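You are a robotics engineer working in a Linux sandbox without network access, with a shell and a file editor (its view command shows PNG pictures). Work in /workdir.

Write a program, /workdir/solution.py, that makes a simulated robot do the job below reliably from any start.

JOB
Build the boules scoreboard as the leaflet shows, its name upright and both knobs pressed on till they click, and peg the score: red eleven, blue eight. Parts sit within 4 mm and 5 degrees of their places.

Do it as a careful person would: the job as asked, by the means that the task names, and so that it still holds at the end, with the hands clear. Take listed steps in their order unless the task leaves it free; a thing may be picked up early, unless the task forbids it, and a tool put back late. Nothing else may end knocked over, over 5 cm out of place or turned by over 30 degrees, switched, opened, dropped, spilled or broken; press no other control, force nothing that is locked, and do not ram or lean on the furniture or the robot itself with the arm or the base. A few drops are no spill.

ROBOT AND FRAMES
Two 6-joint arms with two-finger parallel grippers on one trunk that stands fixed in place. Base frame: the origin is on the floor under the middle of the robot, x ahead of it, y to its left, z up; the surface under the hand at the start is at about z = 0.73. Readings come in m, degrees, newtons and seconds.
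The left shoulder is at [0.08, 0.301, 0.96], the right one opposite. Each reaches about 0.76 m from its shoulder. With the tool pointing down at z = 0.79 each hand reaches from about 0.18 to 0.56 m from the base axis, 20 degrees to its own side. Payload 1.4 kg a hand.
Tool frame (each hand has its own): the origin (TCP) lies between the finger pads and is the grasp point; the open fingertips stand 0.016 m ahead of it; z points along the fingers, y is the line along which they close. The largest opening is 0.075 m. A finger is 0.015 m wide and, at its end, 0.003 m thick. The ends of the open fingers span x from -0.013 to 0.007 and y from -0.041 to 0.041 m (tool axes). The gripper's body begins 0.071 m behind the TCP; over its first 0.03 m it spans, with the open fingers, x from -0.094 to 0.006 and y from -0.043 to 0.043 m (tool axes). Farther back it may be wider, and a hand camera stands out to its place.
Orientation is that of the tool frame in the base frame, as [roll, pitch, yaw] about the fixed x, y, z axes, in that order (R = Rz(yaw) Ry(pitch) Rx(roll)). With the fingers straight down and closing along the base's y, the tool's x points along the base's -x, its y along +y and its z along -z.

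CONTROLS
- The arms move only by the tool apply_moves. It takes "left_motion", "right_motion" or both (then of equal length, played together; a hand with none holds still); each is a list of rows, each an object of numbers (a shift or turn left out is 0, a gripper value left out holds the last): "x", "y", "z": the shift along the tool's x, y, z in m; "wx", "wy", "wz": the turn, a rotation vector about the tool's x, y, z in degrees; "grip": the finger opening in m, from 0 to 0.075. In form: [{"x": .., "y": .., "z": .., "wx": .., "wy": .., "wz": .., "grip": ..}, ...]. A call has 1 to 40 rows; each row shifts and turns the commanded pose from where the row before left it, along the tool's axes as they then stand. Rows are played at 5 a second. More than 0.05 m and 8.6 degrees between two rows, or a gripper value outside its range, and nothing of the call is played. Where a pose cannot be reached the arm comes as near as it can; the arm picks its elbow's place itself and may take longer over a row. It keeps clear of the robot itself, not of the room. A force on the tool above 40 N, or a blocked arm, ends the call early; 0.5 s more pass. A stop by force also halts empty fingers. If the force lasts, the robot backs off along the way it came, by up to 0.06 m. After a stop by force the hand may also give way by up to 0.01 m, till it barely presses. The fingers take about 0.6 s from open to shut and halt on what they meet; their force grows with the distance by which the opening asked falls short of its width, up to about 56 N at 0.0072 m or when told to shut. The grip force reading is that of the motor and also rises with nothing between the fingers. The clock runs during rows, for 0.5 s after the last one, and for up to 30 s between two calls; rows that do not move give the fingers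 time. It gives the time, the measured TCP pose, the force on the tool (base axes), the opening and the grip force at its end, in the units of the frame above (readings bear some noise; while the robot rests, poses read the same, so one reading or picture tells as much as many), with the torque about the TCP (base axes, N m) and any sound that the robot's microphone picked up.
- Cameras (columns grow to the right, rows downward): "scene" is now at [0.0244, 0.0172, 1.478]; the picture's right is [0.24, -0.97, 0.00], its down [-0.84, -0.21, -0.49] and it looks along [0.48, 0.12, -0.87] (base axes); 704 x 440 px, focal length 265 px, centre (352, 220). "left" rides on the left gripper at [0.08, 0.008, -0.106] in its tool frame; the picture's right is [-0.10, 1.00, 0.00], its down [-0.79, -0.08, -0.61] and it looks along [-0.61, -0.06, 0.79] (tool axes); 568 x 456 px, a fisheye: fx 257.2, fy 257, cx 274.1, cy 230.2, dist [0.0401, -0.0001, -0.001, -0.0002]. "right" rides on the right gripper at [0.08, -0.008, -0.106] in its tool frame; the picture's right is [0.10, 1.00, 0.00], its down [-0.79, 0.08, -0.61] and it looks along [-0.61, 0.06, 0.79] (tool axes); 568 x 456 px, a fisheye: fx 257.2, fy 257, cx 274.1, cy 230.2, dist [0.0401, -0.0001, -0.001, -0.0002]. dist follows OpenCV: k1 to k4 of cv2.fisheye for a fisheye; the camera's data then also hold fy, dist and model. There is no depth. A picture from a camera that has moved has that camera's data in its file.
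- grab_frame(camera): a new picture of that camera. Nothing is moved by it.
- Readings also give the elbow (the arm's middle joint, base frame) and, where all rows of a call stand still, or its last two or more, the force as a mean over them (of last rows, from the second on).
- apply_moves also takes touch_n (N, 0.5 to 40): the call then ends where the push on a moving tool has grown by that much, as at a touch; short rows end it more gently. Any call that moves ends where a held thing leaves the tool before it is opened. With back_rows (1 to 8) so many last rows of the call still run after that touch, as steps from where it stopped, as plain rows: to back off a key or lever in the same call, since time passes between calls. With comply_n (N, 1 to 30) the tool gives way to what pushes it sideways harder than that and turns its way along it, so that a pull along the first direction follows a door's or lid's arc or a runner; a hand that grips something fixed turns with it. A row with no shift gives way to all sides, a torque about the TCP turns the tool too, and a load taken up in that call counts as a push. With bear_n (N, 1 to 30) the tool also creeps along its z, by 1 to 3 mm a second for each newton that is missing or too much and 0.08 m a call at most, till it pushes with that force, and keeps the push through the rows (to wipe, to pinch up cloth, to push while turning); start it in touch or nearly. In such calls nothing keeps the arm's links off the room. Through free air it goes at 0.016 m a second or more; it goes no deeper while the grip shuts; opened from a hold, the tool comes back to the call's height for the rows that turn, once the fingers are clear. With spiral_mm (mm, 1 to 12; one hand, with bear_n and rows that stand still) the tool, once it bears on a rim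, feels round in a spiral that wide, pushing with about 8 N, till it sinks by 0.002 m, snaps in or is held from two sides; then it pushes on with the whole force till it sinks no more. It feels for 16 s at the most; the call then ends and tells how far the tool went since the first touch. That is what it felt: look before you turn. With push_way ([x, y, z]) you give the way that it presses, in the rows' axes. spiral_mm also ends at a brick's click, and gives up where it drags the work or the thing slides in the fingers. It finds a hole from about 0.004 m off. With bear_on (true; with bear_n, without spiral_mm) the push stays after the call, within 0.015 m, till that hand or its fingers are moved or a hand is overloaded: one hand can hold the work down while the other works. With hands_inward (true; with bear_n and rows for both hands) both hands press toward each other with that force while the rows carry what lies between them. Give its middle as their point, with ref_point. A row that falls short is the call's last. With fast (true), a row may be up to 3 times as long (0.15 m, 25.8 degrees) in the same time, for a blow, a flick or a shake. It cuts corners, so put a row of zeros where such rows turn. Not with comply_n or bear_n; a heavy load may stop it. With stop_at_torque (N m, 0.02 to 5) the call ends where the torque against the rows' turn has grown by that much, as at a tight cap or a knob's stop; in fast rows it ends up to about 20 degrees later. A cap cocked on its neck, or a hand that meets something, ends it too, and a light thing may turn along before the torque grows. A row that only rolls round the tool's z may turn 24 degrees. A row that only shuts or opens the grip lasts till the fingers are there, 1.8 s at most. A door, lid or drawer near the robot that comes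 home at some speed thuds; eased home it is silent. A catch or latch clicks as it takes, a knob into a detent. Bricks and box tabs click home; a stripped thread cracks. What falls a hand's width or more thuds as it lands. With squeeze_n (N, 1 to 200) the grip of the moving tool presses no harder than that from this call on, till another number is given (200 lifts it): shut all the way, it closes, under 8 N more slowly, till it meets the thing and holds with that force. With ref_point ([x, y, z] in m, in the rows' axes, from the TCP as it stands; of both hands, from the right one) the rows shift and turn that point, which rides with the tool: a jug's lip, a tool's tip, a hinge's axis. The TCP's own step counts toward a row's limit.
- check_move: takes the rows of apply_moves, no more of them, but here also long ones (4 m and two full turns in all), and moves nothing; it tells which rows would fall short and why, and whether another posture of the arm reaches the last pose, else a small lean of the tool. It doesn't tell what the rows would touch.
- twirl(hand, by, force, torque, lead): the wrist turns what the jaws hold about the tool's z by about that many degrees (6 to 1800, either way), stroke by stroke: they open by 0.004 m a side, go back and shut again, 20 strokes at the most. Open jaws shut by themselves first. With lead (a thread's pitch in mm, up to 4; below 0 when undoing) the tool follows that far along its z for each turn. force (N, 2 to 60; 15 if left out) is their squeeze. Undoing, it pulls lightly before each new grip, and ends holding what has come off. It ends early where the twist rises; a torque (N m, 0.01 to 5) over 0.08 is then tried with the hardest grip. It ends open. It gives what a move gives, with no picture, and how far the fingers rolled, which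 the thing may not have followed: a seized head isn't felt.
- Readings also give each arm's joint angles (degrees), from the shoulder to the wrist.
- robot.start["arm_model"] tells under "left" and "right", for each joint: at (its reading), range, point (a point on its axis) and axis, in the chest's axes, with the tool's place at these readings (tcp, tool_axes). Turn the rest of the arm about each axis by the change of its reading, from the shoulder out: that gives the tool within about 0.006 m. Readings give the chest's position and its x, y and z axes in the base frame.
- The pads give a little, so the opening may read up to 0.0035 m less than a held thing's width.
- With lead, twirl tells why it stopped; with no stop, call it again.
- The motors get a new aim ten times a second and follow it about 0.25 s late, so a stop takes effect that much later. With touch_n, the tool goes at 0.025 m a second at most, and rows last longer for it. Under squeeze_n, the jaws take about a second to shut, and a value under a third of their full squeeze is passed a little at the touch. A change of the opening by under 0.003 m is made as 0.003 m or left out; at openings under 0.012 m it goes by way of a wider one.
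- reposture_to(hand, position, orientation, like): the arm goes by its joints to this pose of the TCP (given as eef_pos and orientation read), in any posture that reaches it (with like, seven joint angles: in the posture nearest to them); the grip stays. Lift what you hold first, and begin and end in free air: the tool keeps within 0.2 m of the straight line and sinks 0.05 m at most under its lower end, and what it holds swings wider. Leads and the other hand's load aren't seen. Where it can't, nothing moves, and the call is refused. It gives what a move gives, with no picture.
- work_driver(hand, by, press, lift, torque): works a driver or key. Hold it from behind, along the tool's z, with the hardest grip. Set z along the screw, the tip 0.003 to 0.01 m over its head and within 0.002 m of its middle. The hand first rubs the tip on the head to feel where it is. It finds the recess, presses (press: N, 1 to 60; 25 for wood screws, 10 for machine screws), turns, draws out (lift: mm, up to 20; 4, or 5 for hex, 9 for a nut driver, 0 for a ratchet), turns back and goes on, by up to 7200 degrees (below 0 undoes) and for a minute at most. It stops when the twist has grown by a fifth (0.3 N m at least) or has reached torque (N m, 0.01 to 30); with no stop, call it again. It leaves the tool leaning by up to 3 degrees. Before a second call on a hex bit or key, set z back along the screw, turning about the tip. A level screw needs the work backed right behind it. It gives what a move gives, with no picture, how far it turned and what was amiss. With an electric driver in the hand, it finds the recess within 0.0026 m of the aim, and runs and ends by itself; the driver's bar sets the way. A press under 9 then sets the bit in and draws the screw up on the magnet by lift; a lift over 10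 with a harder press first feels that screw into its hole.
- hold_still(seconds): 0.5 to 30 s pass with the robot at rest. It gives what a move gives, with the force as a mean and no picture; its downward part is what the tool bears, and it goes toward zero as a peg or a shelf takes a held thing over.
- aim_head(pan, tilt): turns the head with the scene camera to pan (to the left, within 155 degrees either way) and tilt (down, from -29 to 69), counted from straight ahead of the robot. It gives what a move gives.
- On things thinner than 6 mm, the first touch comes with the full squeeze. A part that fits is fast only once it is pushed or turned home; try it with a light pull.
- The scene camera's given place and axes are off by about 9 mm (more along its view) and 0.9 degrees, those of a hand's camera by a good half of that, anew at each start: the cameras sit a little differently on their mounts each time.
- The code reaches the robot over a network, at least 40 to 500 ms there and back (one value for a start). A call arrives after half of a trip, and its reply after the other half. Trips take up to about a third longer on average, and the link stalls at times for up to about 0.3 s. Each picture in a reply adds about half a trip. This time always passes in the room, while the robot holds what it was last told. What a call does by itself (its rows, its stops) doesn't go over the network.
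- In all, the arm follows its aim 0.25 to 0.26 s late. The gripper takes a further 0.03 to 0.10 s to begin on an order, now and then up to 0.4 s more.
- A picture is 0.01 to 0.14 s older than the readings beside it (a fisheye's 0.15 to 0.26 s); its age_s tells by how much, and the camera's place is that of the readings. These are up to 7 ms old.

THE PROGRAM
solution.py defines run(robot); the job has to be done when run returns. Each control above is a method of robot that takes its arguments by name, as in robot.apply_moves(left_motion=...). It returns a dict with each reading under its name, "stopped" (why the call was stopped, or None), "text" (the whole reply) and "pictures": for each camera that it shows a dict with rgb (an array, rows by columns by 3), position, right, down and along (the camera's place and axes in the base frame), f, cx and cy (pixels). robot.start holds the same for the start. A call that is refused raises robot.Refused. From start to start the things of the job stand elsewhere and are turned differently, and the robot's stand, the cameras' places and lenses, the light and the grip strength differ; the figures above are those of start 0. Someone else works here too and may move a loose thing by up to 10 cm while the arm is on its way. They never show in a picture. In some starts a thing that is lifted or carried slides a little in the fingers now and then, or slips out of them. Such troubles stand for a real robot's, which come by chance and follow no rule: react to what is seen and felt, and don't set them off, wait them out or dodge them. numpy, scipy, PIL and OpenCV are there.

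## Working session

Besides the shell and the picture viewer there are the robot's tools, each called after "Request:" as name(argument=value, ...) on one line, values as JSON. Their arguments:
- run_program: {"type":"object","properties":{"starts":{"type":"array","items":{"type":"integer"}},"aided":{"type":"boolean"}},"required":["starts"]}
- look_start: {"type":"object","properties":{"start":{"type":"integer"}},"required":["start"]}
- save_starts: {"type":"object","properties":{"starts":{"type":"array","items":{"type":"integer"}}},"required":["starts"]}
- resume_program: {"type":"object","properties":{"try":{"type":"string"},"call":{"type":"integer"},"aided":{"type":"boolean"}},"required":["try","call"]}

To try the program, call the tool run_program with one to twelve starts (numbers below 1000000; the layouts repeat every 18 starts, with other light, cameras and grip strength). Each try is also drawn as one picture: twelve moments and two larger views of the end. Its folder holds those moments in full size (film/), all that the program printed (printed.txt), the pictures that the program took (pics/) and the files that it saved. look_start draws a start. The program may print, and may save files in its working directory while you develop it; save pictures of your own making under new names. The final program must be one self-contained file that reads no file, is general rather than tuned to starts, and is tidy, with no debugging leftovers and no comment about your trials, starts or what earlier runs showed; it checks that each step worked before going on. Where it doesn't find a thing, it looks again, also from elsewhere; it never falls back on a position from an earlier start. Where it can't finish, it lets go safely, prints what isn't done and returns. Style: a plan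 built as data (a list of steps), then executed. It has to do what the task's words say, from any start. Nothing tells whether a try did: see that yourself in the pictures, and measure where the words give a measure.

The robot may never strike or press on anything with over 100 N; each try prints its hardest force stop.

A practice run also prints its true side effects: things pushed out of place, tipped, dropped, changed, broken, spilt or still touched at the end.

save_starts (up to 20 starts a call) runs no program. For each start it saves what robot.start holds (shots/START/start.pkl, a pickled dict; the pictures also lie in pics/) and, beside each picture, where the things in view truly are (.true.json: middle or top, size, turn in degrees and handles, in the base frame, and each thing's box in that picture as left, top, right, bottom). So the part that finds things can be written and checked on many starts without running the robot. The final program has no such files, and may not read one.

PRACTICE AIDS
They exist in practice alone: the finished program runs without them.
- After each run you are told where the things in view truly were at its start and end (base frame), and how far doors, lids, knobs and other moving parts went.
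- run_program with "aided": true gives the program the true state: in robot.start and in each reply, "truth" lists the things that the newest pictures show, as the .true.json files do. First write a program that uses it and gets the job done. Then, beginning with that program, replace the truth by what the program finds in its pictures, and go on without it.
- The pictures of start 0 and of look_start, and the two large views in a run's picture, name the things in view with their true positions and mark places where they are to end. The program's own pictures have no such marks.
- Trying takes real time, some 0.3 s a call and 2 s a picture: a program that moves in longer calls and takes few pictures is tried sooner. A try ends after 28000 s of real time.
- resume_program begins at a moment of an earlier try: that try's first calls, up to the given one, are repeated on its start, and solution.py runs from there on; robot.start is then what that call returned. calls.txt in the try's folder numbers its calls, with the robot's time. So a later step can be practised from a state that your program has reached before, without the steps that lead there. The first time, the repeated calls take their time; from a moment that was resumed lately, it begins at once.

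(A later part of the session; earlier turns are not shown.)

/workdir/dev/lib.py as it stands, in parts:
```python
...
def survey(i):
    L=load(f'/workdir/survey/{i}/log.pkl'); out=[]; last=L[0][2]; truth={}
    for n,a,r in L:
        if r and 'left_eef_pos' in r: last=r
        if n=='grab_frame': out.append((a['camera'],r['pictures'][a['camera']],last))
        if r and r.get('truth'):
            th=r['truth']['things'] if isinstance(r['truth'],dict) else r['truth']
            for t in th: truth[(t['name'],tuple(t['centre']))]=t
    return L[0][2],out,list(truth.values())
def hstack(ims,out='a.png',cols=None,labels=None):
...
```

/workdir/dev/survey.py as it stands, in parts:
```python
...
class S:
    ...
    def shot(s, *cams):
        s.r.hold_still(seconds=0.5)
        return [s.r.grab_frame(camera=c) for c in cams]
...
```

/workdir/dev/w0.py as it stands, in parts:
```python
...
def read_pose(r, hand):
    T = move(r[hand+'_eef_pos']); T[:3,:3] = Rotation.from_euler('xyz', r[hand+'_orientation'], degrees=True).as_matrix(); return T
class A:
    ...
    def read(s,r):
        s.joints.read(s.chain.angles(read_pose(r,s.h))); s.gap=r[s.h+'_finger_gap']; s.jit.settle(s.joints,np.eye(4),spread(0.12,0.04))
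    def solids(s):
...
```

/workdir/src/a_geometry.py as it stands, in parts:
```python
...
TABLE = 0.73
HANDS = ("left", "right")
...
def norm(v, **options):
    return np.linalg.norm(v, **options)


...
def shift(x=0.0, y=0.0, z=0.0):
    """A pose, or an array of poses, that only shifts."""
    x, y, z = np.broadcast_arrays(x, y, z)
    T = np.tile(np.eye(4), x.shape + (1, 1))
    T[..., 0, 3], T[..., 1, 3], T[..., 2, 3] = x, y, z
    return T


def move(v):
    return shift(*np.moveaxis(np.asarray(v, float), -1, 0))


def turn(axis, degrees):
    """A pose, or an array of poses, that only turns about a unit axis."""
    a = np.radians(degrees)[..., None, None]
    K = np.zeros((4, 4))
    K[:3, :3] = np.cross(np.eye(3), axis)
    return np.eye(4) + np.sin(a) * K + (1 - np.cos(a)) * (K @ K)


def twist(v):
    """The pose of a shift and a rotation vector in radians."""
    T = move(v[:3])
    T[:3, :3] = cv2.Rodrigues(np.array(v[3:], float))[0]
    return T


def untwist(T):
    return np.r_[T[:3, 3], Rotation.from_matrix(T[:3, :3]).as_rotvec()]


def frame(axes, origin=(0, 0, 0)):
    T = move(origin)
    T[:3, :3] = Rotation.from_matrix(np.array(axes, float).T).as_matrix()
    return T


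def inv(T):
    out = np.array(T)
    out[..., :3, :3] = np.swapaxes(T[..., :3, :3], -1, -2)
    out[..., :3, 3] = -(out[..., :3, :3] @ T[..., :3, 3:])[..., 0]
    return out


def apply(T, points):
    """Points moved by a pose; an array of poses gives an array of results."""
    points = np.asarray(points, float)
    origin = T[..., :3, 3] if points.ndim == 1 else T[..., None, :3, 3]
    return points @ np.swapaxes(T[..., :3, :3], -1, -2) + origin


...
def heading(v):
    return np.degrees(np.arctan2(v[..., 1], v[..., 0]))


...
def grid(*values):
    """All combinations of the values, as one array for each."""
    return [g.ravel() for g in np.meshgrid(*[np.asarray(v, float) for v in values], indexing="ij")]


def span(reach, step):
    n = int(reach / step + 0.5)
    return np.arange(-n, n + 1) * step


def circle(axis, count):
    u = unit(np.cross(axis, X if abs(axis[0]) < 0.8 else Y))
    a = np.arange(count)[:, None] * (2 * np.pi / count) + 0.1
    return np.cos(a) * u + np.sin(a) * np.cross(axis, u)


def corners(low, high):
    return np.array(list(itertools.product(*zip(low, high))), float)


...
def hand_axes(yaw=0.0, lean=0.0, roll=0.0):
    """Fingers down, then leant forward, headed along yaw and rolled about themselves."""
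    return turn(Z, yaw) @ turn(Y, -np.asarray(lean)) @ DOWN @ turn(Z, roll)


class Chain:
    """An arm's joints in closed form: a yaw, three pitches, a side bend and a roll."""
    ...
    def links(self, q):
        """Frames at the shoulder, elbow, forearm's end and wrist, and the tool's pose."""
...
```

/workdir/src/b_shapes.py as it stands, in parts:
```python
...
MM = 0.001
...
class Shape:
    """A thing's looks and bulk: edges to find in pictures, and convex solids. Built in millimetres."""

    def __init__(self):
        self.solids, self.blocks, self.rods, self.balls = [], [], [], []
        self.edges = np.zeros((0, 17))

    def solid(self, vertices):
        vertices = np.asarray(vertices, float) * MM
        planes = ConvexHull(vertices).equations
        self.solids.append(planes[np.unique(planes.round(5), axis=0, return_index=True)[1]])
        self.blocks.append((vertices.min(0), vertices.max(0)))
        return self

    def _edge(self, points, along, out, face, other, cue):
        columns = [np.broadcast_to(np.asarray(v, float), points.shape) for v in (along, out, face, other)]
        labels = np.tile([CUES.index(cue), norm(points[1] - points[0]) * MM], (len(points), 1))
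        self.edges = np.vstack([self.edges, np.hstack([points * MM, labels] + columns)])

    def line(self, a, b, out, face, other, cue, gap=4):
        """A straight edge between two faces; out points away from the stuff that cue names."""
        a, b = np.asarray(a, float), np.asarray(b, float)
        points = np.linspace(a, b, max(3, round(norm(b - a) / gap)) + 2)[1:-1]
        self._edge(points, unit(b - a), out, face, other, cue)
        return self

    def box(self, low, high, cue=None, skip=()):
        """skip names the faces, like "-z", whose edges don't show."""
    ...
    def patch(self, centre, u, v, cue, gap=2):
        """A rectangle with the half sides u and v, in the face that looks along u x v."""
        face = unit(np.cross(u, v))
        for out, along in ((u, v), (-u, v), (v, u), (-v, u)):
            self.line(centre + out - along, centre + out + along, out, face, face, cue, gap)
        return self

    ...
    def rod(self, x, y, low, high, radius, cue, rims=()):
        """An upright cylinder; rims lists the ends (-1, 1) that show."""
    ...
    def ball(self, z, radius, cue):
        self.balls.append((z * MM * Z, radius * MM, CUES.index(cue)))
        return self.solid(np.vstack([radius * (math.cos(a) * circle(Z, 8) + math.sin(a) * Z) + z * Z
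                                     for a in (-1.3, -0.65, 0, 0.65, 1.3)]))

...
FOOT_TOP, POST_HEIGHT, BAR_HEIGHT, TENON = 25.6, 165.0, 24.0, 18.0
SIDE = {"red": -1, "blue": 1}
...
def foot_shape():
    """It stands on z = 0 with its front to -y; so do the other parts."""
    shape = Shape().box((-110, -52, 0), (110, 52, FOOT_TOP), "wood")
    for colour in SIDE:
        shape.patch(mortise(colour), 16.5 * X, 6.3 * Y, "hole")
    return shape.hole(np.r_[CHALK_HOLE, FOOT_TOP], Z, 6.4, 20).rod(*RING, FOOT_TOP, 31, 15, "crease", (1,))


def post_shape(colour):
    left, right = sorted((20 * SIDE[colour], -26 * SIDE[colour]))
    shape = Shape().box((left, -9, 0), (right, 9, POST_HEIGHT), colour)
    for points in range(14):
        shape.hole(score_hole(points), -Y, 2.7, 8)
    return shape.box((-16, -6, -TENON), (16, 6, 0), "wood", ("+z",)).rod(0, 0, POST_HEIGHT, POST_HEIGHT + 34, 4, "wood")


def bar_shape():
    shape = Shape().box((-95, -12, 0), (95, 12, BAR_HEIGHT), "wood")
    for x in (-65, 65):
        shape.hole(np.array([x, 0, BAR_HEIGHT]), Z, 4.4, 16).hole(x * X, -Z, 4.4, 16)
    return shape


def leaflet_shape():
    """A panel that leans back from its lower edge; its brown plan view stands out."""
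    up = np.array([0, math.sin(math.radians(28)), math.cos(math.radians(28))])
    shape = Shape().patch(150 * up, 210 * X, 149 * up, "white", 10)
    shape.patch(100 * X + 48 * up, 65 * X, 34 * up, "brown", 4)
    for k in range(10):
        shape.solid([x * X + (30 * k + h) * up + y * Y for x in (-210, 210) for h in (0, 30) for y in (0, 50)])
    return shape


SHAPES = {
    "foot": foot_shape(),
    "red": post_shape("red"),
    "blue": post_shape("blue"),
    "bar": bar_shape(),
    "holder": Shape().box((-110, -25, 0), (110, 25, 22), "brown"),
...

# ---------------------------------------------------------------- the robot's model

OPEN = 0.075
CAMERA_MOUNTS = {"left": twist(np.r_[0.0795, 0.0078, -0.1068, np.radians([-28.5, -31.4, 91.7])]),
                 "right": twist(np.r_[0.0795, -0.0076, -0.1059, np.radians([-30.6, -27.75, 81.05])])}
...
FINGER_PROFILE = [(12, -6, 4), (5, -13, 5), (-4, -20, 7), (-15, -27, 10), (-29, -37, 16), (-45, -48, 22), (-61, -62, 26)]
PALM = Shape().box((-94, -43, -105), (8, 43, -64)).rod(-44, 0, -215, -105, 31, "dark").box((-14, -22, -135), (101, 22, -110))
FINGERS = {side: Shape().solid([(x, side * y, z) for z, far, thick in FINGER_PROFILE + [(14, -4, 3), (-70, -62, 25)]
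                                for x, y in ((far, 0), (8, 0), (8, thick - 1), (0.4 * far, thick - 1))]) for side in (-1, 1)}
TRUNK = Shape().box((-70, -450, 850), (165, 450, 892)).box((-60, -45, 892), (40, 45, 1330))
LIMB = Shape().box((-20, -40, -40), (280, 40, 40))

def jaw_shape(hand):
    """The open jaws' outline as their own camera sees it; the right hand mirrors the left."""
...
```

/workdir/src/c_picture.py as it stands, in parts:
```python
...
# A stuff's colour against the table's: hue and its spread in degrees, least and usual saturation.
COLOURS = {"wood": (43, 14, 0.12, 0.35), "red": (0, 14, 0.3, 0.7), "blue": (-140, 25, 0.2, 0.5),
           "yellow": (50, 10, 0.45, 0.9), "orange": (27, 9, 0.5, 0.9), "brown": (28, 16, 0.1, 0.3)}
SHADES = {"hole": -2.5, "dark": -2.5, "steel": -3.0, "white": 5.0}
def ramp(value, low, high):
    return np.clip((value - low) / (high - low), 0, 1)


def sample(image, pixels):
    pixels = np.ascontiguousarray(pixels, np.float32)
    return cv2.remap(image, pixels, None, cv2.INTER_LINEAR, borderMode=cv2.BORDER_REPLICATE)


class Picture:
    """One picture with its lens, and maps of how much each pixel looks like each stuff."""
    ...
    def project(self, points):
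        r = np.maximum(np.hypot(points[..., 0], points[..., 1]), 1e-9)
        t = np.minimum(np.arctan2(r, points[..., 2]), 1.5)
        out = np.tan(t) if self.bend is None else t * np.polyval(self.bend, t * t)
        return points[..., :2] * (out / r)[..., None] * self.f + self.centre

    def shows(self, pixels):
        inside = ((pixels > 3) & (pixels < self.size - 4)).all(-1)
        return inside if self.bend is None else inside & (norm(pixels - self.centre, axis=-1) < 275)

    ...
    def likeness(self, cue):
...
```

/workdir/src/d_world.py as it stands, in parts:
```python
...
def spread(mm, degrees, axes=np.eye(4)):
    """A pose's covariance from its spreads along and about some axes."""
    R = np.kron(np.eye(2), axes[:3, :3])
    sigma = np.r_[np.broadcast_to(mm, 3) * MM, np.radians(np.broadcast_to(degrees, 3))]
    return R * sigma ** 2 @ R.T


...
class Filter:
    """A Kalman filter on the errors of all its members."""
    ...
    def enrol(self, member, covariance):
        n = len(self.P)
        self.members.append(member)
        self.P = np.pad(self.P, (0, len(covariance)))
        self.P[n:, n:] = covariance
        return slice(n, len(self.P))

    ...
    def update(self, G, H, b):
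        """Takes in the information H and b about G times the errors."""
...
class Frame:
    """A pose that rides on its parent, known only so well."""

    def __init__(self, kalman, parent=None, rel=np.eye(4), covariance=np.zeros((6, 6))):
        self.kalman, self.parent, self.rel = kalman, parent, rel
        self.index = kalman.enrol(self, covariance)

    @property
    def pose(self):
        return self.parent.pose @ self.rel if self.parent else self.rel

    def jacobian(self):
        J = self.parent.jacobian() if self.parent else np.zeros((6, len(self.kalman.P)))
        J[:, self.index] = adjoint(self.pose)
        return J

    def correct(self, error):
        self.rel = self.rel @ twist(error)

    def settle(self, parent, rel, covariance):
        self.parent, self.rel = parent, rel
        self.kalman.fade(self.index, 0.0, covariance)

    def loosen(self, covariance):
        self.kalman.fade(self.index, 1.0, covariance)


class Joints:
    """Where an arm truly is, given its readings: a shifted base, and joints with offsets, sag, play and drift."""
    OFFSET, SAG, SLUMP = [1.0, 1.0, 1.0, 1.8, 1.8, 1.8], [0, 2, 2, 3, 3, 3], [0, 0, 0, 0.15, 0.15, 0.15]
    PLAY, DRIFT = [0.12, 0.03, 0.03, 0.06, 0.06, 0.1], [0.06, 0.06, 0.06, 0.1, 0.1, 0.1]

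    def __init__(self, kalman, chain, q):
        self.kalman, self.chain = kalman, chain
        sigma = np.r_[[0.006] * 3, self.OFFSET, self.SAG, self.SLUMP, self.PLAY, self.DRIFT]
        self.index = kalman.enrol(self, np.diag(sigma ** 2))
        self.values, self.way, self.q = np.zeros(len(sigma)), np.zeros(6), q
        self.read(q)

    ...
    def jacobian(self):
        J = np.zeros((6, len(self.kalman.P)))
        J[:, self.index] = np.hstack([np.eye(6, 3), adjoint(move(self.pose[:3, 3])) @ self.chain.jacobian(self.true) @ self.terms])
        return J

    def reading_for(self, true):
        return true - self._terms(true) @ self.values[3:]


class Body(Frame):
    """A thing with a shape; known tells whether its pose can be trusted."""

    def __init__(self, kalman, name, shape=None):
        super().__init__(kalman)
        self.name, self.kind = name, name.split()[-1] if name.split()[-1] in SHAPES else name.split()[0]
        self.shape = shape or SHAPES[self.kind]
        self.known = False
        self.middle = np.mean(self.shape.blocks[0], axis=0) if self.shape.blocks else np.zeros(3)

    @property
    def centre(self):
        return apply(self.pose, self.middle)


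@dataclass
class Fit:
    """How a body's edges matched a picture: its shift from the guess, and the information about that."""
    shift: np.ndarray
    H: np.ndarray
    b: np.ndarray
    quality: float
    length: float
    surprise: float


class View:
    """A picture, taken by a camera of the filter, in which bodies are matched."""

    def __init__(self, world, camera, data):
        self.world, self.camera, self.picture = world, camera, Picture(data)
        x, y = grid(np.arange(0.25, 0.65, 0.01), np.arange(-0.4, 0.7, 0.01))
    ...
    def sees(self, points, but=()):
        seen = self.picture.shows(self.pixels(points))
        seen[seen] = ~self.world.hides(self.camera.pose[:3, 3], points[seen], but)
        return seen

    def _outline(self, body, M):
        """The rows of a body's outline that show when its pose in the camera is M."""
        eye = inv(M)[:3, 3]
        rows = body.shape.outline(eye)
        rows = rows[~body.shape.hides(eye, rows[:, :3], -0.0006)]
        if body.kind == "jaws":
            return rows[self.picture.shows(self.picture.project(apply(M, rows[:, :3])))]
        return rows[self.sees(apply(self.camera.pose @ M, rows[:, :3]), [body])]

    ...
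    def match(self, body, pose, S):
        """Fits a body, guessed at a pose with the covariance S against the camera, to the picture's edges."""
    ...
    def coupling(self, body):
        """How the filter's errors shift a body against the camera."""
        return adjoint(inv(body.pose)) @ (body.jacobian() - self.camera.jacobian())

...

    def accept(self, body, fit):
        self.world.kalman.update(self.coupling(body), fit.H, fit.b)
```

```bash
cd /workdir/src; python - <<'EOF'
import re
s=open('c_picture.py').read()
s=s.replace('''COLOURS = {"wood": (43, 14, 0.12, 0.35), "red": (0, 14, 0.3, 0.7), "blue": (-140, 25, 0.2, 0.5),
           "yellow": (50, 10, 0.45, 0.9), "orange": (27, 9, 0.5, 0.9), "brown": (28, 16, 0.1, 0.3)}''',
'''COLOURS = {"wood": (39, 12, 0.1, 0.32), "red": (2, 11, 0.25, 0.6), "blue": (-141, 20, 0.2, 0.5),
           "yellow": (53, 7, 0.35, 0.7), "orange": (27, 6, 0.5, 0.8), "brown": (27, 14, 0.06, 0.2)}''')
open('c_picture.py','w').write(s)
s=open('d_world.py').read()
s=s.replace('''OFFSET, SAG, SLUMP = [1.0, 1.0, 1.0, 1.8, 1.8, 1.8], [0, 2, 2, 3, 3, 3], [0, 0, 0, 0.15, 0.15, 0.15]
    PLAY, DRIFT = [0.12, 0.03, 0.03, 0.06, 0.06, 0.1], [0.06, 0.06, 0.06, 0.1, 0.1, 0.1]''',
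'''OFFSET, SAG, SLUMP = [0.8, 0.7, 0.8, 2.8, 1.6, 2.1], [0, 2, 2, 4, 4, 2], [0, 0, 0, 0.12, 0.15, 0.1]
    PLAY, DRIFT = [0.12, 0.03, 0.03, 0.06, 0.08, 0.1], [0.06, 0.06, 0.06, 0.1, 0.12, 0.1]''')
s=s.replace('''        sigma = np.r_[[0.006] * 3, self.OFFSET, self.SAG, self.SLUMP, self.PLAY, self.DRIFT]
        self.index = kalman.enrol(self, np.diag(sigma ** 2))
''','''        sigma = np.r_[[0.005] * 3, self.OFFSET, self.SAG, self.SLUMP, self.PLAY, self.DRIFT]
        # The readings are nearly right about the fingertips' place, so the base's shift undoes most of the offsets there.
        tie = np.eye(len(sigma))
        tie[:3, 4:8] = -chain.jacobian(q)[:3, 1:5]
        self.index = kalman.enrol(self, tie * sigma ** 2 @ tie.T)
''')
s=s.replace('''    def __init__(self, kalman, name, shape=None):
        super().__init__(kalman)
        self.name, self.kind = name, name.split()[-1] if name.split()[-1] in SHAPES else name.split()[0]
        self.shape = shape or SHAPES[self.kind]
        self.known = False
        self.middle = np.mean(self.shape.blocks[0], axis=0) if self.shape.blocks else np.zeros(3)

    @property
    def centre(self):
        return apply(self.pose, self.middle)
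''','''    def __init__(self, kalman, name, kind):
        super().__init__(kalman)
        self.name, self.kind, self.shape = name, kind, kind.shape
        self.known, self.fits = False, []

    @property
    def centre(self):
        return apply(self.pose, self.shape.middle)

    def rides_on(self, other):
        return self is other or (isinstance(self.parent, Body) and self.parent.rides_on(other))
''')
s=s.replace('''        if body.kind == "jaws":
''','''        if not body.shape.solids:
''')
open('d_world.py','w').write(s)
s=open('b_shapes.py').read()
s=s.replace('''    def _edge(self, points''','''    @property
    def middle(self):
        return np.mean(self.blocks[0], axis=0)

    def spheres(self):
        """Centres and radii of spheres that fill the blocks."""
        rows = []
        for low, high in self.blocks:
            radius = (high - low).min() / 2
            counts = np.ceil((high - low - 2 * radius) / max(1.6 * radius, 0.012) - 1e-6).astype(int) + 1
            centres = grid(*[np.linspace(a + radius, b - radius, n) for a, b, n in zip(low, high, counts)])
            rows.append(np.column_stack(centres + [np.full(counts.prod(), radius)]))
        return np.vstack(rows)

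    def _edge(self, points''',1)
a=s.index('SHAPES = {'); b=s.index('# ---------------------------------------------------------------- the robot')
s=s[:a]+'''def pinches(points, closing, ahead, tilts, depths, cost):
    """Grips on points, closing along an axis, the fingers tilted about it from ahead; each with its cost."""
    poses, costs = [], []
    for point, tilt, depth, side in itertools.product(points, tilts, depths, (1, -1)):
        z = turn(closing, tilt)[:3, :3] @ ahead
        poses.append(frame([np.cross(side * closing, z), side * closing, z], (np.array(point) - depth * z) * MM))
        costs.append(cost(point, tilt) + 0.05 * depth)
    return np.array(poses), np.array(costs)


def resting(shape, *turns):
    """The shape, turned in these ways, with its middle over the origin and its lowest point on z = 0."""
    poses = []
    for T in turns:
        T = T @ move(-shape.middle)
        lowest = min(apply(T, corners(*block))[:, 2].min() for block in shape.blocks)
        poses.append(shift(z=-lowest) @ T)
    return poses


@dataclass(eq=False)
class Kind:
    """What is known of a kind of thing beforehand."""
    shape: Shape
    cue: str                 # the stuff that it is sought by
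    rests: list              # how it can lie on the table, the usual way first
    twins: np.ndarray        # turns that leave it the same
    grips: tuple = ()        # the tool's poses on it, and their costs
    width: float = 0.0       # between the fingers
    squeeze: float = 50.0


SAME, HALVES, ROUND = turn(Z, [0]), turn(Z, [0, 180]), turn(Z, np.arange(0, 360, 15))
UPRIGHT, LYING = np.eye(4), turn(X, -90)


def make_kinds():
    foot, bar, holder = foot_shape(), bar_shape(), Shape().box((-110, -25, 0), (110, 25, 22), "brown")
    slate, leaflet = Shape().box((-43.5, -3, 0), (43.5, 3, 160), "dark"), leaflet_shape()
    jack, chalk = Shape().ball(0, 15, "orange"), Shape().rod(0, 0, 0, 60, 6, "white", (-1, 1))
    knob = Shape().ball(19, 15, "steel").rod(0, 0, 0, 10, 12.5, "steel", (-1,))
    peg = Shape().rod(0, 0, -17.5, 0, 7.1, "yellow", (-1, 1)).rod(0, 0, 0, 16, 2.5, "wood", (1,))
    kinds = {
        "foot": Kind(foot, "wood", resting(foot, UPRIGHT), SAME,
                     pinches([(x, 40, FOOT_TOP) for x in (-65, 65)], Y, -Z, span(20, 5), [2], lambda p, t: abs(t) / 15), 0.024),
        "bar": Kind(bar, "wood", resting(bar, UPRIGHT, LYING), HALVES,
                    pinches([(x, 0, 12) for x in span(30, 15)], Y, -Z, span(60, 10), [5, 8], lambda p, t: abs(p[0]) / 30), 0.024),
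        "holder": Kind(holder, "brown", resting(holder, UPRIGHT), SAME),
        "leaflet": Kind(leaflet, "brown", resting(leaflet, UPRIGHT), SAME),
        "slate": Kind(slate, "dark", resting(slate, LYING), HALVES,
                      pinches([(x, 0, z) for x in span(30, 15) for z in (145, 152)], Y, -Z, span(80, 10), [0],
                              lambda p, t: abs(p[0]) / 30 + (p[2] - 145) / 20), 0.006, 30),
        "jack": Kind(jack, "orange", resting(jack, UPRIGHT), (ROUND[:, None] @ turn(X, span(45, 15))).reshape(-1, 4, 4),
                     pinches([(0, 0, 0)], X, -Z, [0], [4, 8], lambda p, t: 0), 0.030, 15),
        "chalk": Kind(chalk, "white", resting(chalk, LYING, UPRIGHT), ROUND,
                      pinches([(0, 0, 44), (0, 0, 52)], X, -Z, np.arange(0, 121, 10), [4, 9], lambda p, t: (p[2] - 44) / 20), 0.012, 12),
        "knob": Kind(knob, "steel", resting(knob, UPRIGHT, turn(X, -82)), ROUND,
                     pinches([(0, 0, 19)], X, -Z, np.arange(0, 101, 10), [1, 4], lambda p, t: t / 60), 0.030),
        "peg": Kind(peg, "yellow", resting(peg, LYING), ROUND,
                    pinches([(0, 0, -12), (0, 0, -9)], X, Z, np.arange(40, 101, 5), [10], lambda p, t: 0), 0.014, 30),
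    }
    for colour in SIDE:
        post = post_shape(colour)
        kinds[colour] = Kind(post, colour, resting(post, *(LYING @ turn(Z, [0, 180, 90, -90]))), SAME,
                             pinches([(-3 * SIDE[colour], 0, z) for z in range(30, 141, 15)], X, Y, np.arange(-70, 41, 5), [2, 8],
                                     lambda p, t: abs(p[2] - 70) / 60), 0.046)
    return kinds


KINDS = make_kinds()
PARTS = {"foot": "foot", "red post": "red", "blue post": "blue", "holder": "holder", "name bar": "bar", "slate": "slate",
         "leaflet": "leaflet", "jack": "jack", "chalk": "chalk", "first knob": "knob", "second knob": "knob",
         "first peg": "peg", "second peg": "peg"}
IN_HOLDER = {"slate": (-55, 0, 6), "chalk": (32, 0, 6), "jack": (86, 0, 37)}


'''+s[b:]
s=s.replace('''    shape = Shape().patch(150 * up, 210 * X, 149 * up, "white", 10)
    shape.patch(100 * X + 48 * up, 65 * X, 34 * up, "brown", 4)
''','''    plan = 100 * X + 48 * up
    shape = Shape().patch(150 * up, 210 * X, 149 * up, "white", 10).patch(plan, 65 * X, 34 * up, "brown", 4)
    shape.solid([plan + x * X + h * up + y * Y for x in (-65, 65) for h in (-34, 34) for y in (0, 5)])
''')
open('b_shapes.py','w').write(s)
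EOF
cat > e_arms.py <<'EOF'


# ---------------------------------------------------------------- the arms

def read_pose(reply, hand):
    T = move(reply[hand + "_eef_pos"])
    T[:3, :3] = Rotation.from_euler("xyz", reply[hand + "_orientation"], degrees=True).as_matrix()
    return T


def hand_spheres(gap):
    """Spheres round the fingers, the palm and the camera, in the tool's frame."""
    rows = []
    for (z, far, thick), side in itertools.product(FINGER_PROFILE, (-1, 1)):
        rows += [(x, side * (gap / MM + thick) / 2, z, thick / 2) for x in np.linspace(far + thick / 2, 8 - thick / 2, 3)]
    rows += [(x, y, -85, 24) for x in (-73, -43, -13) for y in (-23, 0, 23)]
    rows += [(-44, 0, z, 38) for z in (-125, -155, -185)]
    rows += [(x, 0, -122, 19) for x in (5, 30, 55)] + [(86, y, -117, 21) for y in (-7, 7)]
    return np.array(rows) * MM


class Arm:
    """An arm with its hand and camera. Friction holds each joint short of its command, which leads it by as much."""
    FRICTION = np.array([0.25, 0.45, 0.45, 0.35, 0.28, 0.3])

    def __init__(self, kalman, start, hand):
        self.hand, self.chain = hand, Chain(start, hand)
        self.order = self.chain.angles(read_pose(start, hand))
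        self.leads = np.array([-self.FRICTION, self.FRICTION])
        self.joints = Joints(kalman, self.chain, self.order)
        self.jitter = Frame(kalman, self.joints)
        self.tool = Frame(kalman, self.jitter, covariance=spread(0.8, 0.25))
        mount = CAMERA_MOUNTS[hand]
        self.camera = Frame(kalman, self.tool, mount, spread((5, 2.5, 5), 0.35, inv(mount)))
        self.jaws = Body(kalman, "jaws", Kind(jaw_shape(hand), "dark", [], SAME))
        self.jaws.parent, self.load = self.tool, None
        self.read(start)

    def read(self, reply):
        self.joints.read(self.chain.angles(read_pose(reply, self.hand)))
        self.jitter.settle(self.joints, np.eye(4), spread(0.12, 0.04))
        self.gap = reply[self.hand + "_finger_gap"]

    @property
    def q(self):
        return self.joints.true

    def angles(self, T):
        """True joint angles for true poses of the tool."""
        return self.chain.angles(move(-self.joints.values[:3]) @ T @ inv(self.tool.rel))

    def pose(self, q):
        return move(self.joints.values[:3]) @ self.chain.pose(q) @ self.tool.rel

    def polar(self, outward, radius, z, lean, roll=0.0):
        """Joint angles for a place round the arm's base, turned outward from straight ahead."""
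        return self.angles(shift(*self.chain.base[:2]) @ turn(Z, -self.chain.side * outward) @ shift(radius, 0, z)
                           @ hand_axes(0, lean, roll))

    def spheres(self, q, hand, as_read=False):
        """Centres and radii along the arm, from the shoulder to the given spheres of the hand."""
        shoulder, elbow, end, wrist, tool = self.chain.links(q + (self.joints.q - self.q) * as_read)
        parts = [(shoulder, [(0, 0, z, 0.052) for z in np.linspace(0, self.chain.upper, 6)]),
                 (elbow, [(x, 0, 0, 0.05) for x in np.linspace(0.05, self.chain.fore, 5)]),
                 (end, [(self.chain.neck, 0, z, 0.038) for z in (0.025, 0.065)]), (tool, hand)]
        centres = np.concatenate([apply(T, np.array(rows)[:, :3]) for T, rows in parts], -2)
        return centres + self.joints.values[:3] * (not as_read), np.concatenate([np.array(rows)[:, 3] for _, rows in parts])

    def solids(self):
        """What of the arm can hide things from a camera."""
        shoulder, elbow, end, _, _ = move(self.joints.values[:3]) @ np.array(self.chain.links(self.q))
        return ([(LIMB, shoulder @ turn(Y, -90)), (LIMB, elbow), (WRIST, end), (PALM, self.tool.pose)]
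                + [(shape, self.tool.pose @ shift(y=side * self.gap / 2)) for side, shape in FINGERS.items()])

    def orders(self, path):
        """The commands that make the joints follow a path of true angles."""
        orders, last, lead = [], self.joints.q, self.order - self.joints.q
        for q in path:
            q = self.joints.reading_for(q)
            moves = np.abs(q - last) > 0.025
            lead = np.where(moves, np.where(q > last, self.leads[1], self.leads[0]), lead)
            last = np.where(moves, q, last)
            orders.append(last + lead)
        return orders

    def learn(self, order):
        """Notes by how much the command led the joints that were just driven on in free air."""
        lead, step = self.order - self.joints.q, self.order - order
        for way, sign in enumerate((-1, 1)):
            driven = (sign * step > 0.02) & (sign * (lead - self.leads.mean(0)) > 0)
            self.leads[way, driven] = np.clip(lead, -1.6, 1.6)[driven]

    def rows(self, orders):
        rows = []
        for order in orders:
            step = untwist(inv(self.chain.pose(self.order)) @ self.chain.pose(order))
            rows.append(dict(zip(("x", "y", "z", "wx", "wy", "wz"), np.r_[step[:3], np.degrees(step[3:])].tolist())))
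            self.order = order
        return rows


# ---------------------------------------------------------------- the table as it is known

LOOSE = spread((12, 12, 0.2), (0.1, 0.1, 12))
NUDGED = spread((4, 4, 0.1), (0.05, 0.05, 4))
GOOD = 0.42


def spun_level(body, pose):
    """A round thing's pose, spun about its axis so that its x lies level."""
    if len(body.kind.twins) < len(ROUND):
        return pose
    if body.kind is KINDS["jack"]:
        return move(pose[:3, 3])
    return pose @ turn(Z, heading(pose[2, :2]) + 90) if abs(pose[2, 2]) < 0.9 else pose


class World:
    """The robot's link, its cameras and all things on the table."""

    def __init__(self, robot):
        self.robot, self.kalman, self.whites = robot, Filter(), {}
        self.arms = [Arm(self.kalman, robot.start, hand) for hand in HANDS]
        self.cameras = {arm.hand: arm.camera for arm in self.arms}
        self.cameras["scene"] = Frame(self.kalman, None, Picture(robot.start["pictures"]["scene"]).given, spread((6, 6, 9), 0.7))
        self.things = {name: Body(self.kalman, name, KINDS[kind]) for name, kind in PARTS.items()}
        for name, place in IN_HOLDER.items():
            self.things[name].settle(self.things["holder"], move(np.array(place) * MM), spread((1, 0.6, 0.4), (1, 0.5, 0.5)))
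        for hand in HANDS:
            self.track(View(self, self.cameras[hand], robot.start["pictures"][hand]))

    def known(self):
        return [body for body in self.things.values() if body.known]

    def family(self, body):
        return [body] + [other for other in self.things.values() if other is not body and other.rides_on(body)]

    def call(self, control, **arguments):
        reply = getattr(self.robot, control)(**arguments)
        for arm in self.arms:
            arm.read(reply)
        return reply

    def hides(self, eye, points, but=()):
        solids = [(body.shape, body.pose, 0.0005) for body in self.known() if body not in but]
        solids += [(shape, T, 0.0015) for shape, T in [(TRUNK, np.eye(4))] + self.arms[0].solids() + self.arms[1].solids()]
        hidden = np.zeros(len(points), bool)
        for shape, T, grow in solids:
            T = inv(T)
            hidden |= shape.hides(apply(T, eye), apply(T, points), grow)
        return hidden

    def look(self, *cameras):
        """New pictures, with all known things matched in them."""
        self.call("hold_still", seconds=0.5)
        pictures = [self.robot.grab_frame(camera=camera)["pictures"][camera] for camera in cameras]
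        views = [View(self, self.cameras[camera], data) for camera, data in zip(cameras, pictures)]
        for body in self.things.values():
            body.fits = []
        for view in views:
            self.track(view)
        return views

    def track(self, view):
        for arm in self.arms:
            if view.camera is arm.camera and arm.gap > OPEN - 0.001 and not arm.load:
                self._follow(view, arm.jaws)
        # The clearest things come first, since each one tells better where the camera is.
        fits = [(view.fit(body), body) for body in self.known()]
        for _, body in sorted([pair for pair in fits if pair[0]], key=lambda pair: -pair[0].merit):
            self._follow(view, body)

    def _follow(self, view, body):
        fit = view.fit(body)
        if fit is None or fit.length < 20:
            return
        if body.known and fit.length > 50 and (fit.quality < 0.55 or fit.surprise > 20):
            shifted = self._leeway(body)
            other = view.fit(body, shifted)
            if other and other.quality > max(fit.quality + 0.1 * (fit.surprise <= 20) - 0.02, 0.5) and other.surprise < 16:
                body.loosen(shifted)
                fit = other
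        body.fits.append(fit)
        if fit.quality > GOOD - 0.07 and fit.surprise < 30:
            trust = 0.05 if body.kind is KINDS["leaflet"] else float(ramp(fit.quality, 0.25, 0.6))
            self.kalman.update(view.coupling(body), trust * fit.H, trust * fit.b)

    def _leeway(self, body):
        """How a thing may have shifted unseen."""
        if body.parent is None:
            R = np.kron(np.eye(2), body.pose[:3, :3].T)
            return R @ NUDGED @ R.T
        return spread(1.5, 2) if isinstance(body.parent, Body) else spread((4, 0.5, 4), (1, 8, 1), inv(body.rel))

    def lay(self, body, pose, covariance):
        """Takes a thing to lie on the table in a pose, with a covariance in the table's axes."""
        R = np.kron(np.eye(2), pose[:3, :3].T)
        body.settle(None, pose, R @ covariance @ R.T)

    def confirmed(self, body):
        """Whether the newest pictures showed it where it is thought to be; None if they couldn't show it."""
        fits = [fit for fit in body.fits if fit.length > 25]
        return sum(fit.merit for fit in fits) > 0 if fits else None

    def _seeds(self, view, body, rest, near):
        """Poses on the table where the picture has the thing's stuff in the thing's size."""
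        pitch = 0.003
        outline = apply(rest, corners(*body.shape.blocks[0]))
        half, height = np.abs(outline[:, :2]).max(0), 0.7 * outline[:, 2].max() + 0.3 * outline[:, 2].min()
        x, y = np.meshgrid(np.arange(0.0, 0.9, pitch), np.arange(-0.55, 0.85, pitch))
        points = np.dstack([x, y, np.full(x.shape, TABLE + height)])
        pixels = view.pixels(points)
        stuff = sample(view.picture.likeness(body.kind.cue), pixels)
        if body.kind.cue == "brown":
            stuff *= ramp(sample(view.picture.likeness("dark"), pixels), 0.5, 1.5)
        u, v = np.meshgrid(*[span(norm(half) + 0.012, pitch)] * 2)
        yaws = np.arange(0, 180, 15) if half.max() > 0.02 else np.zeros(1)
        scores = []
        for yaw in np.radians(yaws):
            out = np.maximum(np.abs(u * math.cos(yaw) + v * math.sin(yaw)) - half[0], np.abs(v * math.cos(yaw) - u * math.sin(yaw)) - half[1])
            inside, rim = out < -0.001, (out > 0.003) & (out < 0.012)
            scores.append(cv2.filter2D(stuff, -1, inside / inside.sum() - rim / rim.sum()))
        best = np.max(scores, 0) * view.picture.shows(pixels) * (np.hypot(x - near[0], y - near[1]) < near[2])
        size = 2 * int(max(half.min(), 0.012) / pitch) + 1
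        rows, columns = np.nonzero((best == cv2.dilate(best, np.ones((size, size)))) & (best > 0.15))
        spots = points[rows, columns]
        free = view.sees(spots) & (spots[:, 0] > 0.17 - 1.5 * np.maximum(np.abs(spots[:, 1]) - 0.45, 0))
        ways = (0, 180) if len(yaws) > 1 else (0,) if abs(rest[2, 2]) > 0.9 else range(0, 360, 60)
        return [shift(spots[k, 0], spots[k, 1], TABLE) @ turn(Z, yaws[np.argmax(scores, 0)[rows[k], columns[k]]] + way) @ rest
                for k in np.argsort(-best[rows, columns] * free)[:min(free.sum(), 8 if len(ways) == 1 else 4)] for way in ways]

    def search(self, body, views, near=(0.4, 0.1, 1.0), rests=1):
        """Looks for a thing anywhere on the table near a place (x, y, radius); whether it was found."""
        family, found = self.family(body), []
        before = body.parent, body.rel, body.known
        for member in family:
            member.known = False
        seeds = [(view, pose) for view in views for rest in body.kind.rests[:rests] for pose in self._seeds(view, body, rest, near)]
        for member in family:
            member.known = True
        body.parent = None
        for view, pose in seeds:
            R = np.kron(np.eye(2), pose[:3, :3].T)
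            body.rel = pose
            wide = spread((5, 5, 0.2), (0.1, 0.1, 20)) if norm(np.ptp(body.shape.blocks[0], axis=0)) < 0.06 else LOOSE
            fit = view.match(body, pose, R @ wide @ R.T)
            if fit and fit.quality > GOOD - 0.07:
                body.rel = pose @ twist(fit.shift)
                if not self.crowded(body, body.rel, -0.004):
                    fits = [other.match(member, member.pose, spread(1.5, 1)) for other in views for member in family]
                    found.append((sum(fit.merit for fit in fits if fit), body.rel))
        merit, pose = max(found, key=lambda pair: pair[0], default=(0, None))
        self.found = sorted(found, key=lambda pair: -pair[0])
        if merit < 0.05 * math.sqrt(norm(np.ptp(body.shape.blocks[0], axis=0)) / MM) ** 1.3:
            body.parent, body.rel = before[:2]
            for member in family:
                member.known = False
            return False
        self.lay(body, pose, LOOSE if body.kind.shape.blocks[0][1][0] > 0.05 else spread((8, 8, 0.2), (0.5, 0.5, 10)))
        for member in family:
            member.fits = []
            for view in views:
                self._follow(view, member)
        return True

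    def crowded(self, body, poses, margin, others=None):
        """Whether a thing in these poses comes nearer than a margin to others."""
        spheres = body.shape.spheres()
        others = [other for other in self.known() if not other.rides_on(body)] if others is None else others
        blocks = [(other.pose, *block) for other in others for block in other.shape.blocks]
        return distances(apply(poses, spheres[:, :3]), spheres[:, 3], blocks) < margin


def distances(centres, radii, blocks):
    """For each set of spheres, the least gap to any of the blocks (pose, low, high), up to 5 cm."""
    points, sizes = centres.reshape(-1, 3), np.broadcast_to(radii, centres.shape[:-1]).ravel()
    gaps = np.full(len(points), 0.05)
    for T, low, high in blocks:
        middle, half = apply(T, (low + high) / 2), (high - low) / 2
        extent = np.abs(T[:3, :3]) @ half + 0.05
        k = np.nonzero(points[:, 2] - sizes < middle[2] + extent[2])[0]
        k = k[(np.abs(points[k, :2] - middle[:2]) - sizes[k, None] < extent[:2]).all(1)]
        if len(k):
            out = np.abs((points[k] - middle) @ T[:3, :3]) - half
            gaps[k] = np.minimum(gaps[k], norm(np.maximum(out, 0), axis=1) + np.minimum(out.max(1), 0) - sizes[k])
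    return gaps.reshape(centres.shape[:-1]).min(-1)
EOF
python - <<'EOF'
s=open('/workdir/src/d_world.py').read()
s=s.replace('''    surprise: float

''','''    surprise: float

    @property
    def merit(self):
        """Above 0 where the picture speaks for the body being there."""
        return (self.quality - GOOD) * math.sqrt(min(self.length, 400))

''')
s=s.replace('''
    def accept(self, body, fit):
        self.world.kalman.update(self.coupling(body), fit.H, fit.b)
''','')
s=s.replace('''@dataclass
class Fit''','''GOOD = 0.4


@dataclass
class Fit''')
open('/workdir/src/d_world.py','w').write(s)
s=open('/workdir/src/e_arms.py').read().replace('GOOD = 0.42\n',''); open('/workdir/src/e_arms.py','w').write(s)
s=open('/workdir/src/b_shapes.py').read().replace('LIMB = Shape().box((-20, -40, -40), (280, 40, 40))','LIMB, WRIST = Shape().box((-20, -42, -42), (280, 42, 42)), Shape().box((-30, -35, -35), (100, 35, 95))'); open('/workdir/src/b_shapes.py','w').write(s)
EOF
cat > ../dev/w.py <<'EOF'
import os
os.environ['OMP_NUM_THREADS']=os.environ['OPENBLAS_NUM_THREADS']='1'
from lib import *
cv2.setNumThreads(1)
for f in sorted(glob.glob('/workdir/src/[a-z]_*.py')): exec(compile(open(f).read(),f,'exec'))
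def lying(x,y,yaw,z,c,cx=0): return shift(x,y,z)@turn(Z,yaw)@turn(X,-90)@shift(x=-cx,z=-c)
def place(t):
    n=t['name']; x,y,z=t['centre']; yaw=t['yaw']
    if n=='red score post': return 'red',lying(x,y,yaw,.739,.0885,.003)
    if n=='blue score post': return 'blue',lying(x,y,yaw,.739,.0885,-.003)
    if n=='score peg': return 'peg',lying(x,y,yaw,.737,-.001)
    if 'leaflet' in n: return 'leaflet',shift(x,y,.73)@turn(Z,yaw)@shift(y=-.096)
    k={'scoreboard foot':'foot','name bar':'bar','ball knob':'knob','slate holder':'holder','slate':'slate','chalk stick':'chalk','jack ball':'jack'}.get(n)
    return k,shift(x,y,t['foot_top_z'][0]+.015*(k=='jack'))@turn(Z,yaw)
def overlay(v,bodies=None,sc=2,crop=None,up=True):
    im=cv2.resize(v.picture.rgb.astype(np.uint8),None,fx=sc,fy=sc,interpolation=cv2.INTER_CUBIC)
    for b in v.world.known() if bodies is None else bodies:
        M=inv(v.camera.pose)@b.pose; rows=v._outline(b,M)
        for a,c in zip(v.picture.project(apply(M,rows[:,:3])),rows[:,3]):
            cv2.circle(im,(int(((a[0]+0.5)*sc-0.5)*8),int(((a[1]+0.5)*sc-0.5)*8)),5,(0,255,0) if c else (0,255,255),-1,cv2.LINE_AA,3)
    if crop: im=im[int(crop[1]*sc):int(crop[3]*sc),int(crop[0]*sc):int(crop[2]*sc)]
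    return im[::-1,::-1].copy() if v.picture.bend is not None and up else im
class Stub:
    def __init__(s,start): s.start=start
def truth_world(i):
    start,P,T=survey(i); w=World(Stub(start)); free=dict(w.things)
    for t in sorted(T,key=lambda t:t['name']!='slate holder'):
        k,p=place(t); n=[n for n in free if PARTS[n]==k][0]; b=free.pop(n)
        if b.parent is None: w.lay(b,p,spread((1,1,.1),(.05,.05,.7)))
        b.known=True
    return w,P,T
EOF
cd ../dev; cat > t.py <<'EOF'
from w import *
from multiprocessing import Pool
def err(b,pose,T):
    c=[(norm(apply(p,b.shape.middle)-apply(pose,b.shape.middle))*1000,p) for k,p in map(place,T) if k==PARTS[b.name]]
    if not c: return -1,0
    d,p=min(c,key=lambda x:x[0]); return d,min(np.degrees(norm(untwist(inv(p)@pose@tw)[3:])) for tw in b.kind.twins)
def job(i):
    start,P,T=survey(i); w=World(Stub(start)); out=f'{i}:'
    cam,p,r=P[0]
    for a in w.arms: a.read(r)
    v=View(w,w.cameras[cam],p); t=time.time()
    for n,b in w.things.items():
        if n in IN_HOLDER: continue
        ok=w.search(b,[v]); E=[(m,)+err(b,p,T) for m,p in w.found]
        tr=max([m for m,d,a in E if d<30 and a<25],default=0); fa=max([m for m,d,a in E if not(d<30 and a<25)],default=0)
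        out+=f' {n.split()[-1] if "post" not in n else n[0]}{"" if ok else "?"}{"!!" if fa>tr and ok else ""} {tr:.1f}/{fa:.1f}'
    return out+f' {time.time()-t:.0f}s'
if __name__=='__main__':
    for o in Pool(2).map(job,range(18)): print(o)
EOF
time python t.py
```

```text
0: foot 7.7/4.6 r 2.8/0.4 b 3.3/1.5 holder 11.8/-2.1 bar 6.0/0.0 leaflet? 0.0/0.0 knob 1.4/0.2 knob 0.7/-0.2 peg 1.2/0.4 peg 0.8/0.3 3s
1: foot 7.2/4.1 r 3.3/0.7 b 4.4/1.8 holder 12.8/-3.0 bar 6.5/0.3 leaflet 3.4/0.0 knob? 0.0/-0.2 knob? 0.0/-0.2 peg 1.4/0.8 peg 1.2/1.0 4s
2: foot 7.1/3.6 r 3.9/1.6 b 5.6/2.5 holder 14.2/-2.6 bar 6.0/0.0 leaflet 2.0/0.0 knob? 0.0/-0.2 knob? 0.0/-0.2 peg 1.6/0.8 peg 1.2/0.6 4s
3: foot 6.0/2.9 r 5.0/0.9 b 5.2/1.6 holder 11.6/-2.1 bar 6.3/2.7 leaflet? 0.0/0.0 knob!! 0.0/0.9 knob!! 0.0/0.8 peg 2.1/0.9 peg!! 0.6/0.6 5s
4: foot 7.5/4.3 r 3.7/1.0 b 4.3/1.4 holder 14.1/-2.7 bar 5.9/0.0 leaflet 2.7/0.0 knob? 0.0/0.1 knob? 0.0/0.1 peg 1.1/0.5 peg 1.0/0.5 4s
5: foot 7.8/4.4 r? 0.0/0.0 b? 0.0/0.0 holder 14.9/-2.9 bar 6.9/0.2 leaflet 3.6/0.0 knob? 0.0/-0.1 knob? 0.0/-0.1 peg 1.9/1.0 peg? -0.1/-0.3 4s
6: foot 7.6/4.3 r 6.9/1.7 b 7.0/1.2 holder 12.6/-3.8 bar 7.0/0.0 leaflet 3.6/0.0 knob? 0.0/-0.1 knob? 0.0/-0.1 peg 0.8/0.8 peg 0.9/0.8 4s
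7: foot 5.4/2.5 r 4.1/0.7 b 4.2/1.5 holder 12.0/-1.9 bar 6.2/0.7 leaflet? 0.0/0.0 knob? 0.0/0.3 knob? 0.0/0.3 peg 1.6/0.7 peg 1.4/0.5 4s
8: foot 4.1/1.1 r 5.2/0.6 b 6.3/2.0 holder 11.2/-2.6 bar 7.2/0.0 leaflet 3.8/0.0 knob? -0.0/-0.1 knob? -0.0/-0.1 peg 1.3/0.5 peg? 0.0/0.0 4s
9: foot 6.9/3.5 r 5.4/-0.9 b 7.5/1.5 holder 12.9/-3.2 bar 6.5/0.0 leaflet? 0.0/0.0 knob!! 0.0/0.8 knob? 0.0/0.0 peg 1.8/1.1 peg 1.6/1.1 5s
10: foot 7.6/4.0 r 5.4/-0.3 b 6.3/1.6 holder 15.9/-3.2 bar 6.4/0.0 leaflet 2.8/0.0 knob? 0.0/0.1 knob? 0.0/0.1 peg 2.0/1.0 peg 1.8/0.6 4s
11: foot 6.3/3.5 r 2.5/0.4 b 3.8/1.3 holder 10.7/-0.7 bar 5.6/0.4 leaflet 4.8/0.0 knob? 0.0/-0.1 knob? 0.0/-0.1 peg 1.1/0.4 peg? 0.0/0.0 4s
12: foot 5.4/2.0 r 5.0/0.8 b 5.9/1.8 holder 15.9/-2.3 bar 7.3/4.9 leaflet 3.2/0.0 knob? 0.0/0.0 knob? 0.0/0.0 peg 2.1/0.6 peg 1.2/0.0 4s
13: foot 7.8/4.8 r 4.0/1.2 b 3.6/1.6 holder 14.9/-2.1 bar 5.9/1.3 leaflet? 0.0/0.0 knob!! 0.0/0.8 knob? 0.0/0.6 peg 1.8/0.8 peg 1.4/0.8 4s
14: foot 6.1/3.2 r 2.5/0.8 b 3.7/2.0 holder 15.0/-1.9 bar 5.9/2.2 leaflet? 0.0/0.0 knob!! 0.0/0.8 knob? 0.0/-0.0 peg 1.8/1.0 peg 1.7/1.0 4s
15: foot 6.7/3.1 r 5.1/0.8 b 6.6/2.0 holder 16.1/-2.2 bar 7.2/0.0 leaflet? 0.0/0.0 knob!! 0.0/1.0 knob? 0.0/0.2 peg 1.3/1.1 peg!! 0.3/1.1 4s
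16: foot 5.8/3.2 r 5.1/1.9 b 5.7/1.6 holder 17.0/-2.3 bar 3.6/-0.9 leaflet 5.6/0.0 knob 2.6/0.7 knob 1.7/0.7 peg 1.8/1.0 peg 1.6/1.0 4s
17: foot 7.7/4.4 r 3.9/1.0 b 4.1/1.5 holder 11.8/-2.4 bar 5.9/2.9 leaflet 2.0/0.0 knob 1.8/0.9 knob!! 0.0/0.8 peg 1.3/0.5 peg 1.2/0.5 4s
real	0m41.308s
user	1m13.402s
sys	0m1.672s
```

```bash
cd /workdir/dev; cat >> w.py <<'EOF'
def replay(i,hook):
    w,P,T=truth_world(i)
    for cam,p,r in P:
        for a in w.arms: a.read(r)
        v=View(w,w.cameras[cam],p); w.track(v); hook(w,cam,v)
    return w
def rect(v,T,xr,yr,res,step=0.02):
    xs=np.arange(xr[0],xr[1],res); ys=np.arange(yr[1],yr[0],-res)
    G=np.stack(list(np.meshgrid(xs,ys))+[np.zeros((len(ys),len(xs)))],-1)
    im=Image.fromarray(cv2.remap(v.picture.rgb,v.pixels(apply(T,G.reshape(-1,3))).reshape(len(ys),-1,2).astype(np.float32),None,cv2.INTER_CUBIC).clip(0,255).astype(np.uint8)); d=ImageDraw.Draw(im)
    for x in np.arange(np.ceil(xr[0]/step),xr[1]/step)*step:
        u=(x-xr[0])/res; d.text((u+1,0),'%d'%round(x*1000),fill=(255,0,255))
        for y in np.arange(np.ceil(yr[0]/step),yr[1]/step)*step:
            t=(yr[1]-y)/res; d.line([u-2,t,u+2,t],fill=(0,255,0)); d.line([u,t-2,u,t+2],fill=(0,255,0))
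    for y in np.arange(np.ceil(yr[0]/step),yr[1]/step)*step: d.text((0,(yr[1]-y)/res-5),'%d'%round(y*1000),fill=(255,0,255))
    return im
EOF
cat > t2.py <<'EOF'
from w import *
ims=[]
for i,ks in ((9,(0,3,4)),(16,(0,4,5))):
    n=[0]
    def hook(w,cam,v):
        if n[0] in ks: ims.append(rect(v,place([t for t in survey(i)[2] if 'leaf' in t['name']][0])[1]@turn(X,62),(-.24,.24),(-.03,.33),.0008,.04))
        n[0]+=1
    replay(i,hook)
hstack(ims,cols=3)
EOF
python t2.py
```

```text
(no output)
```

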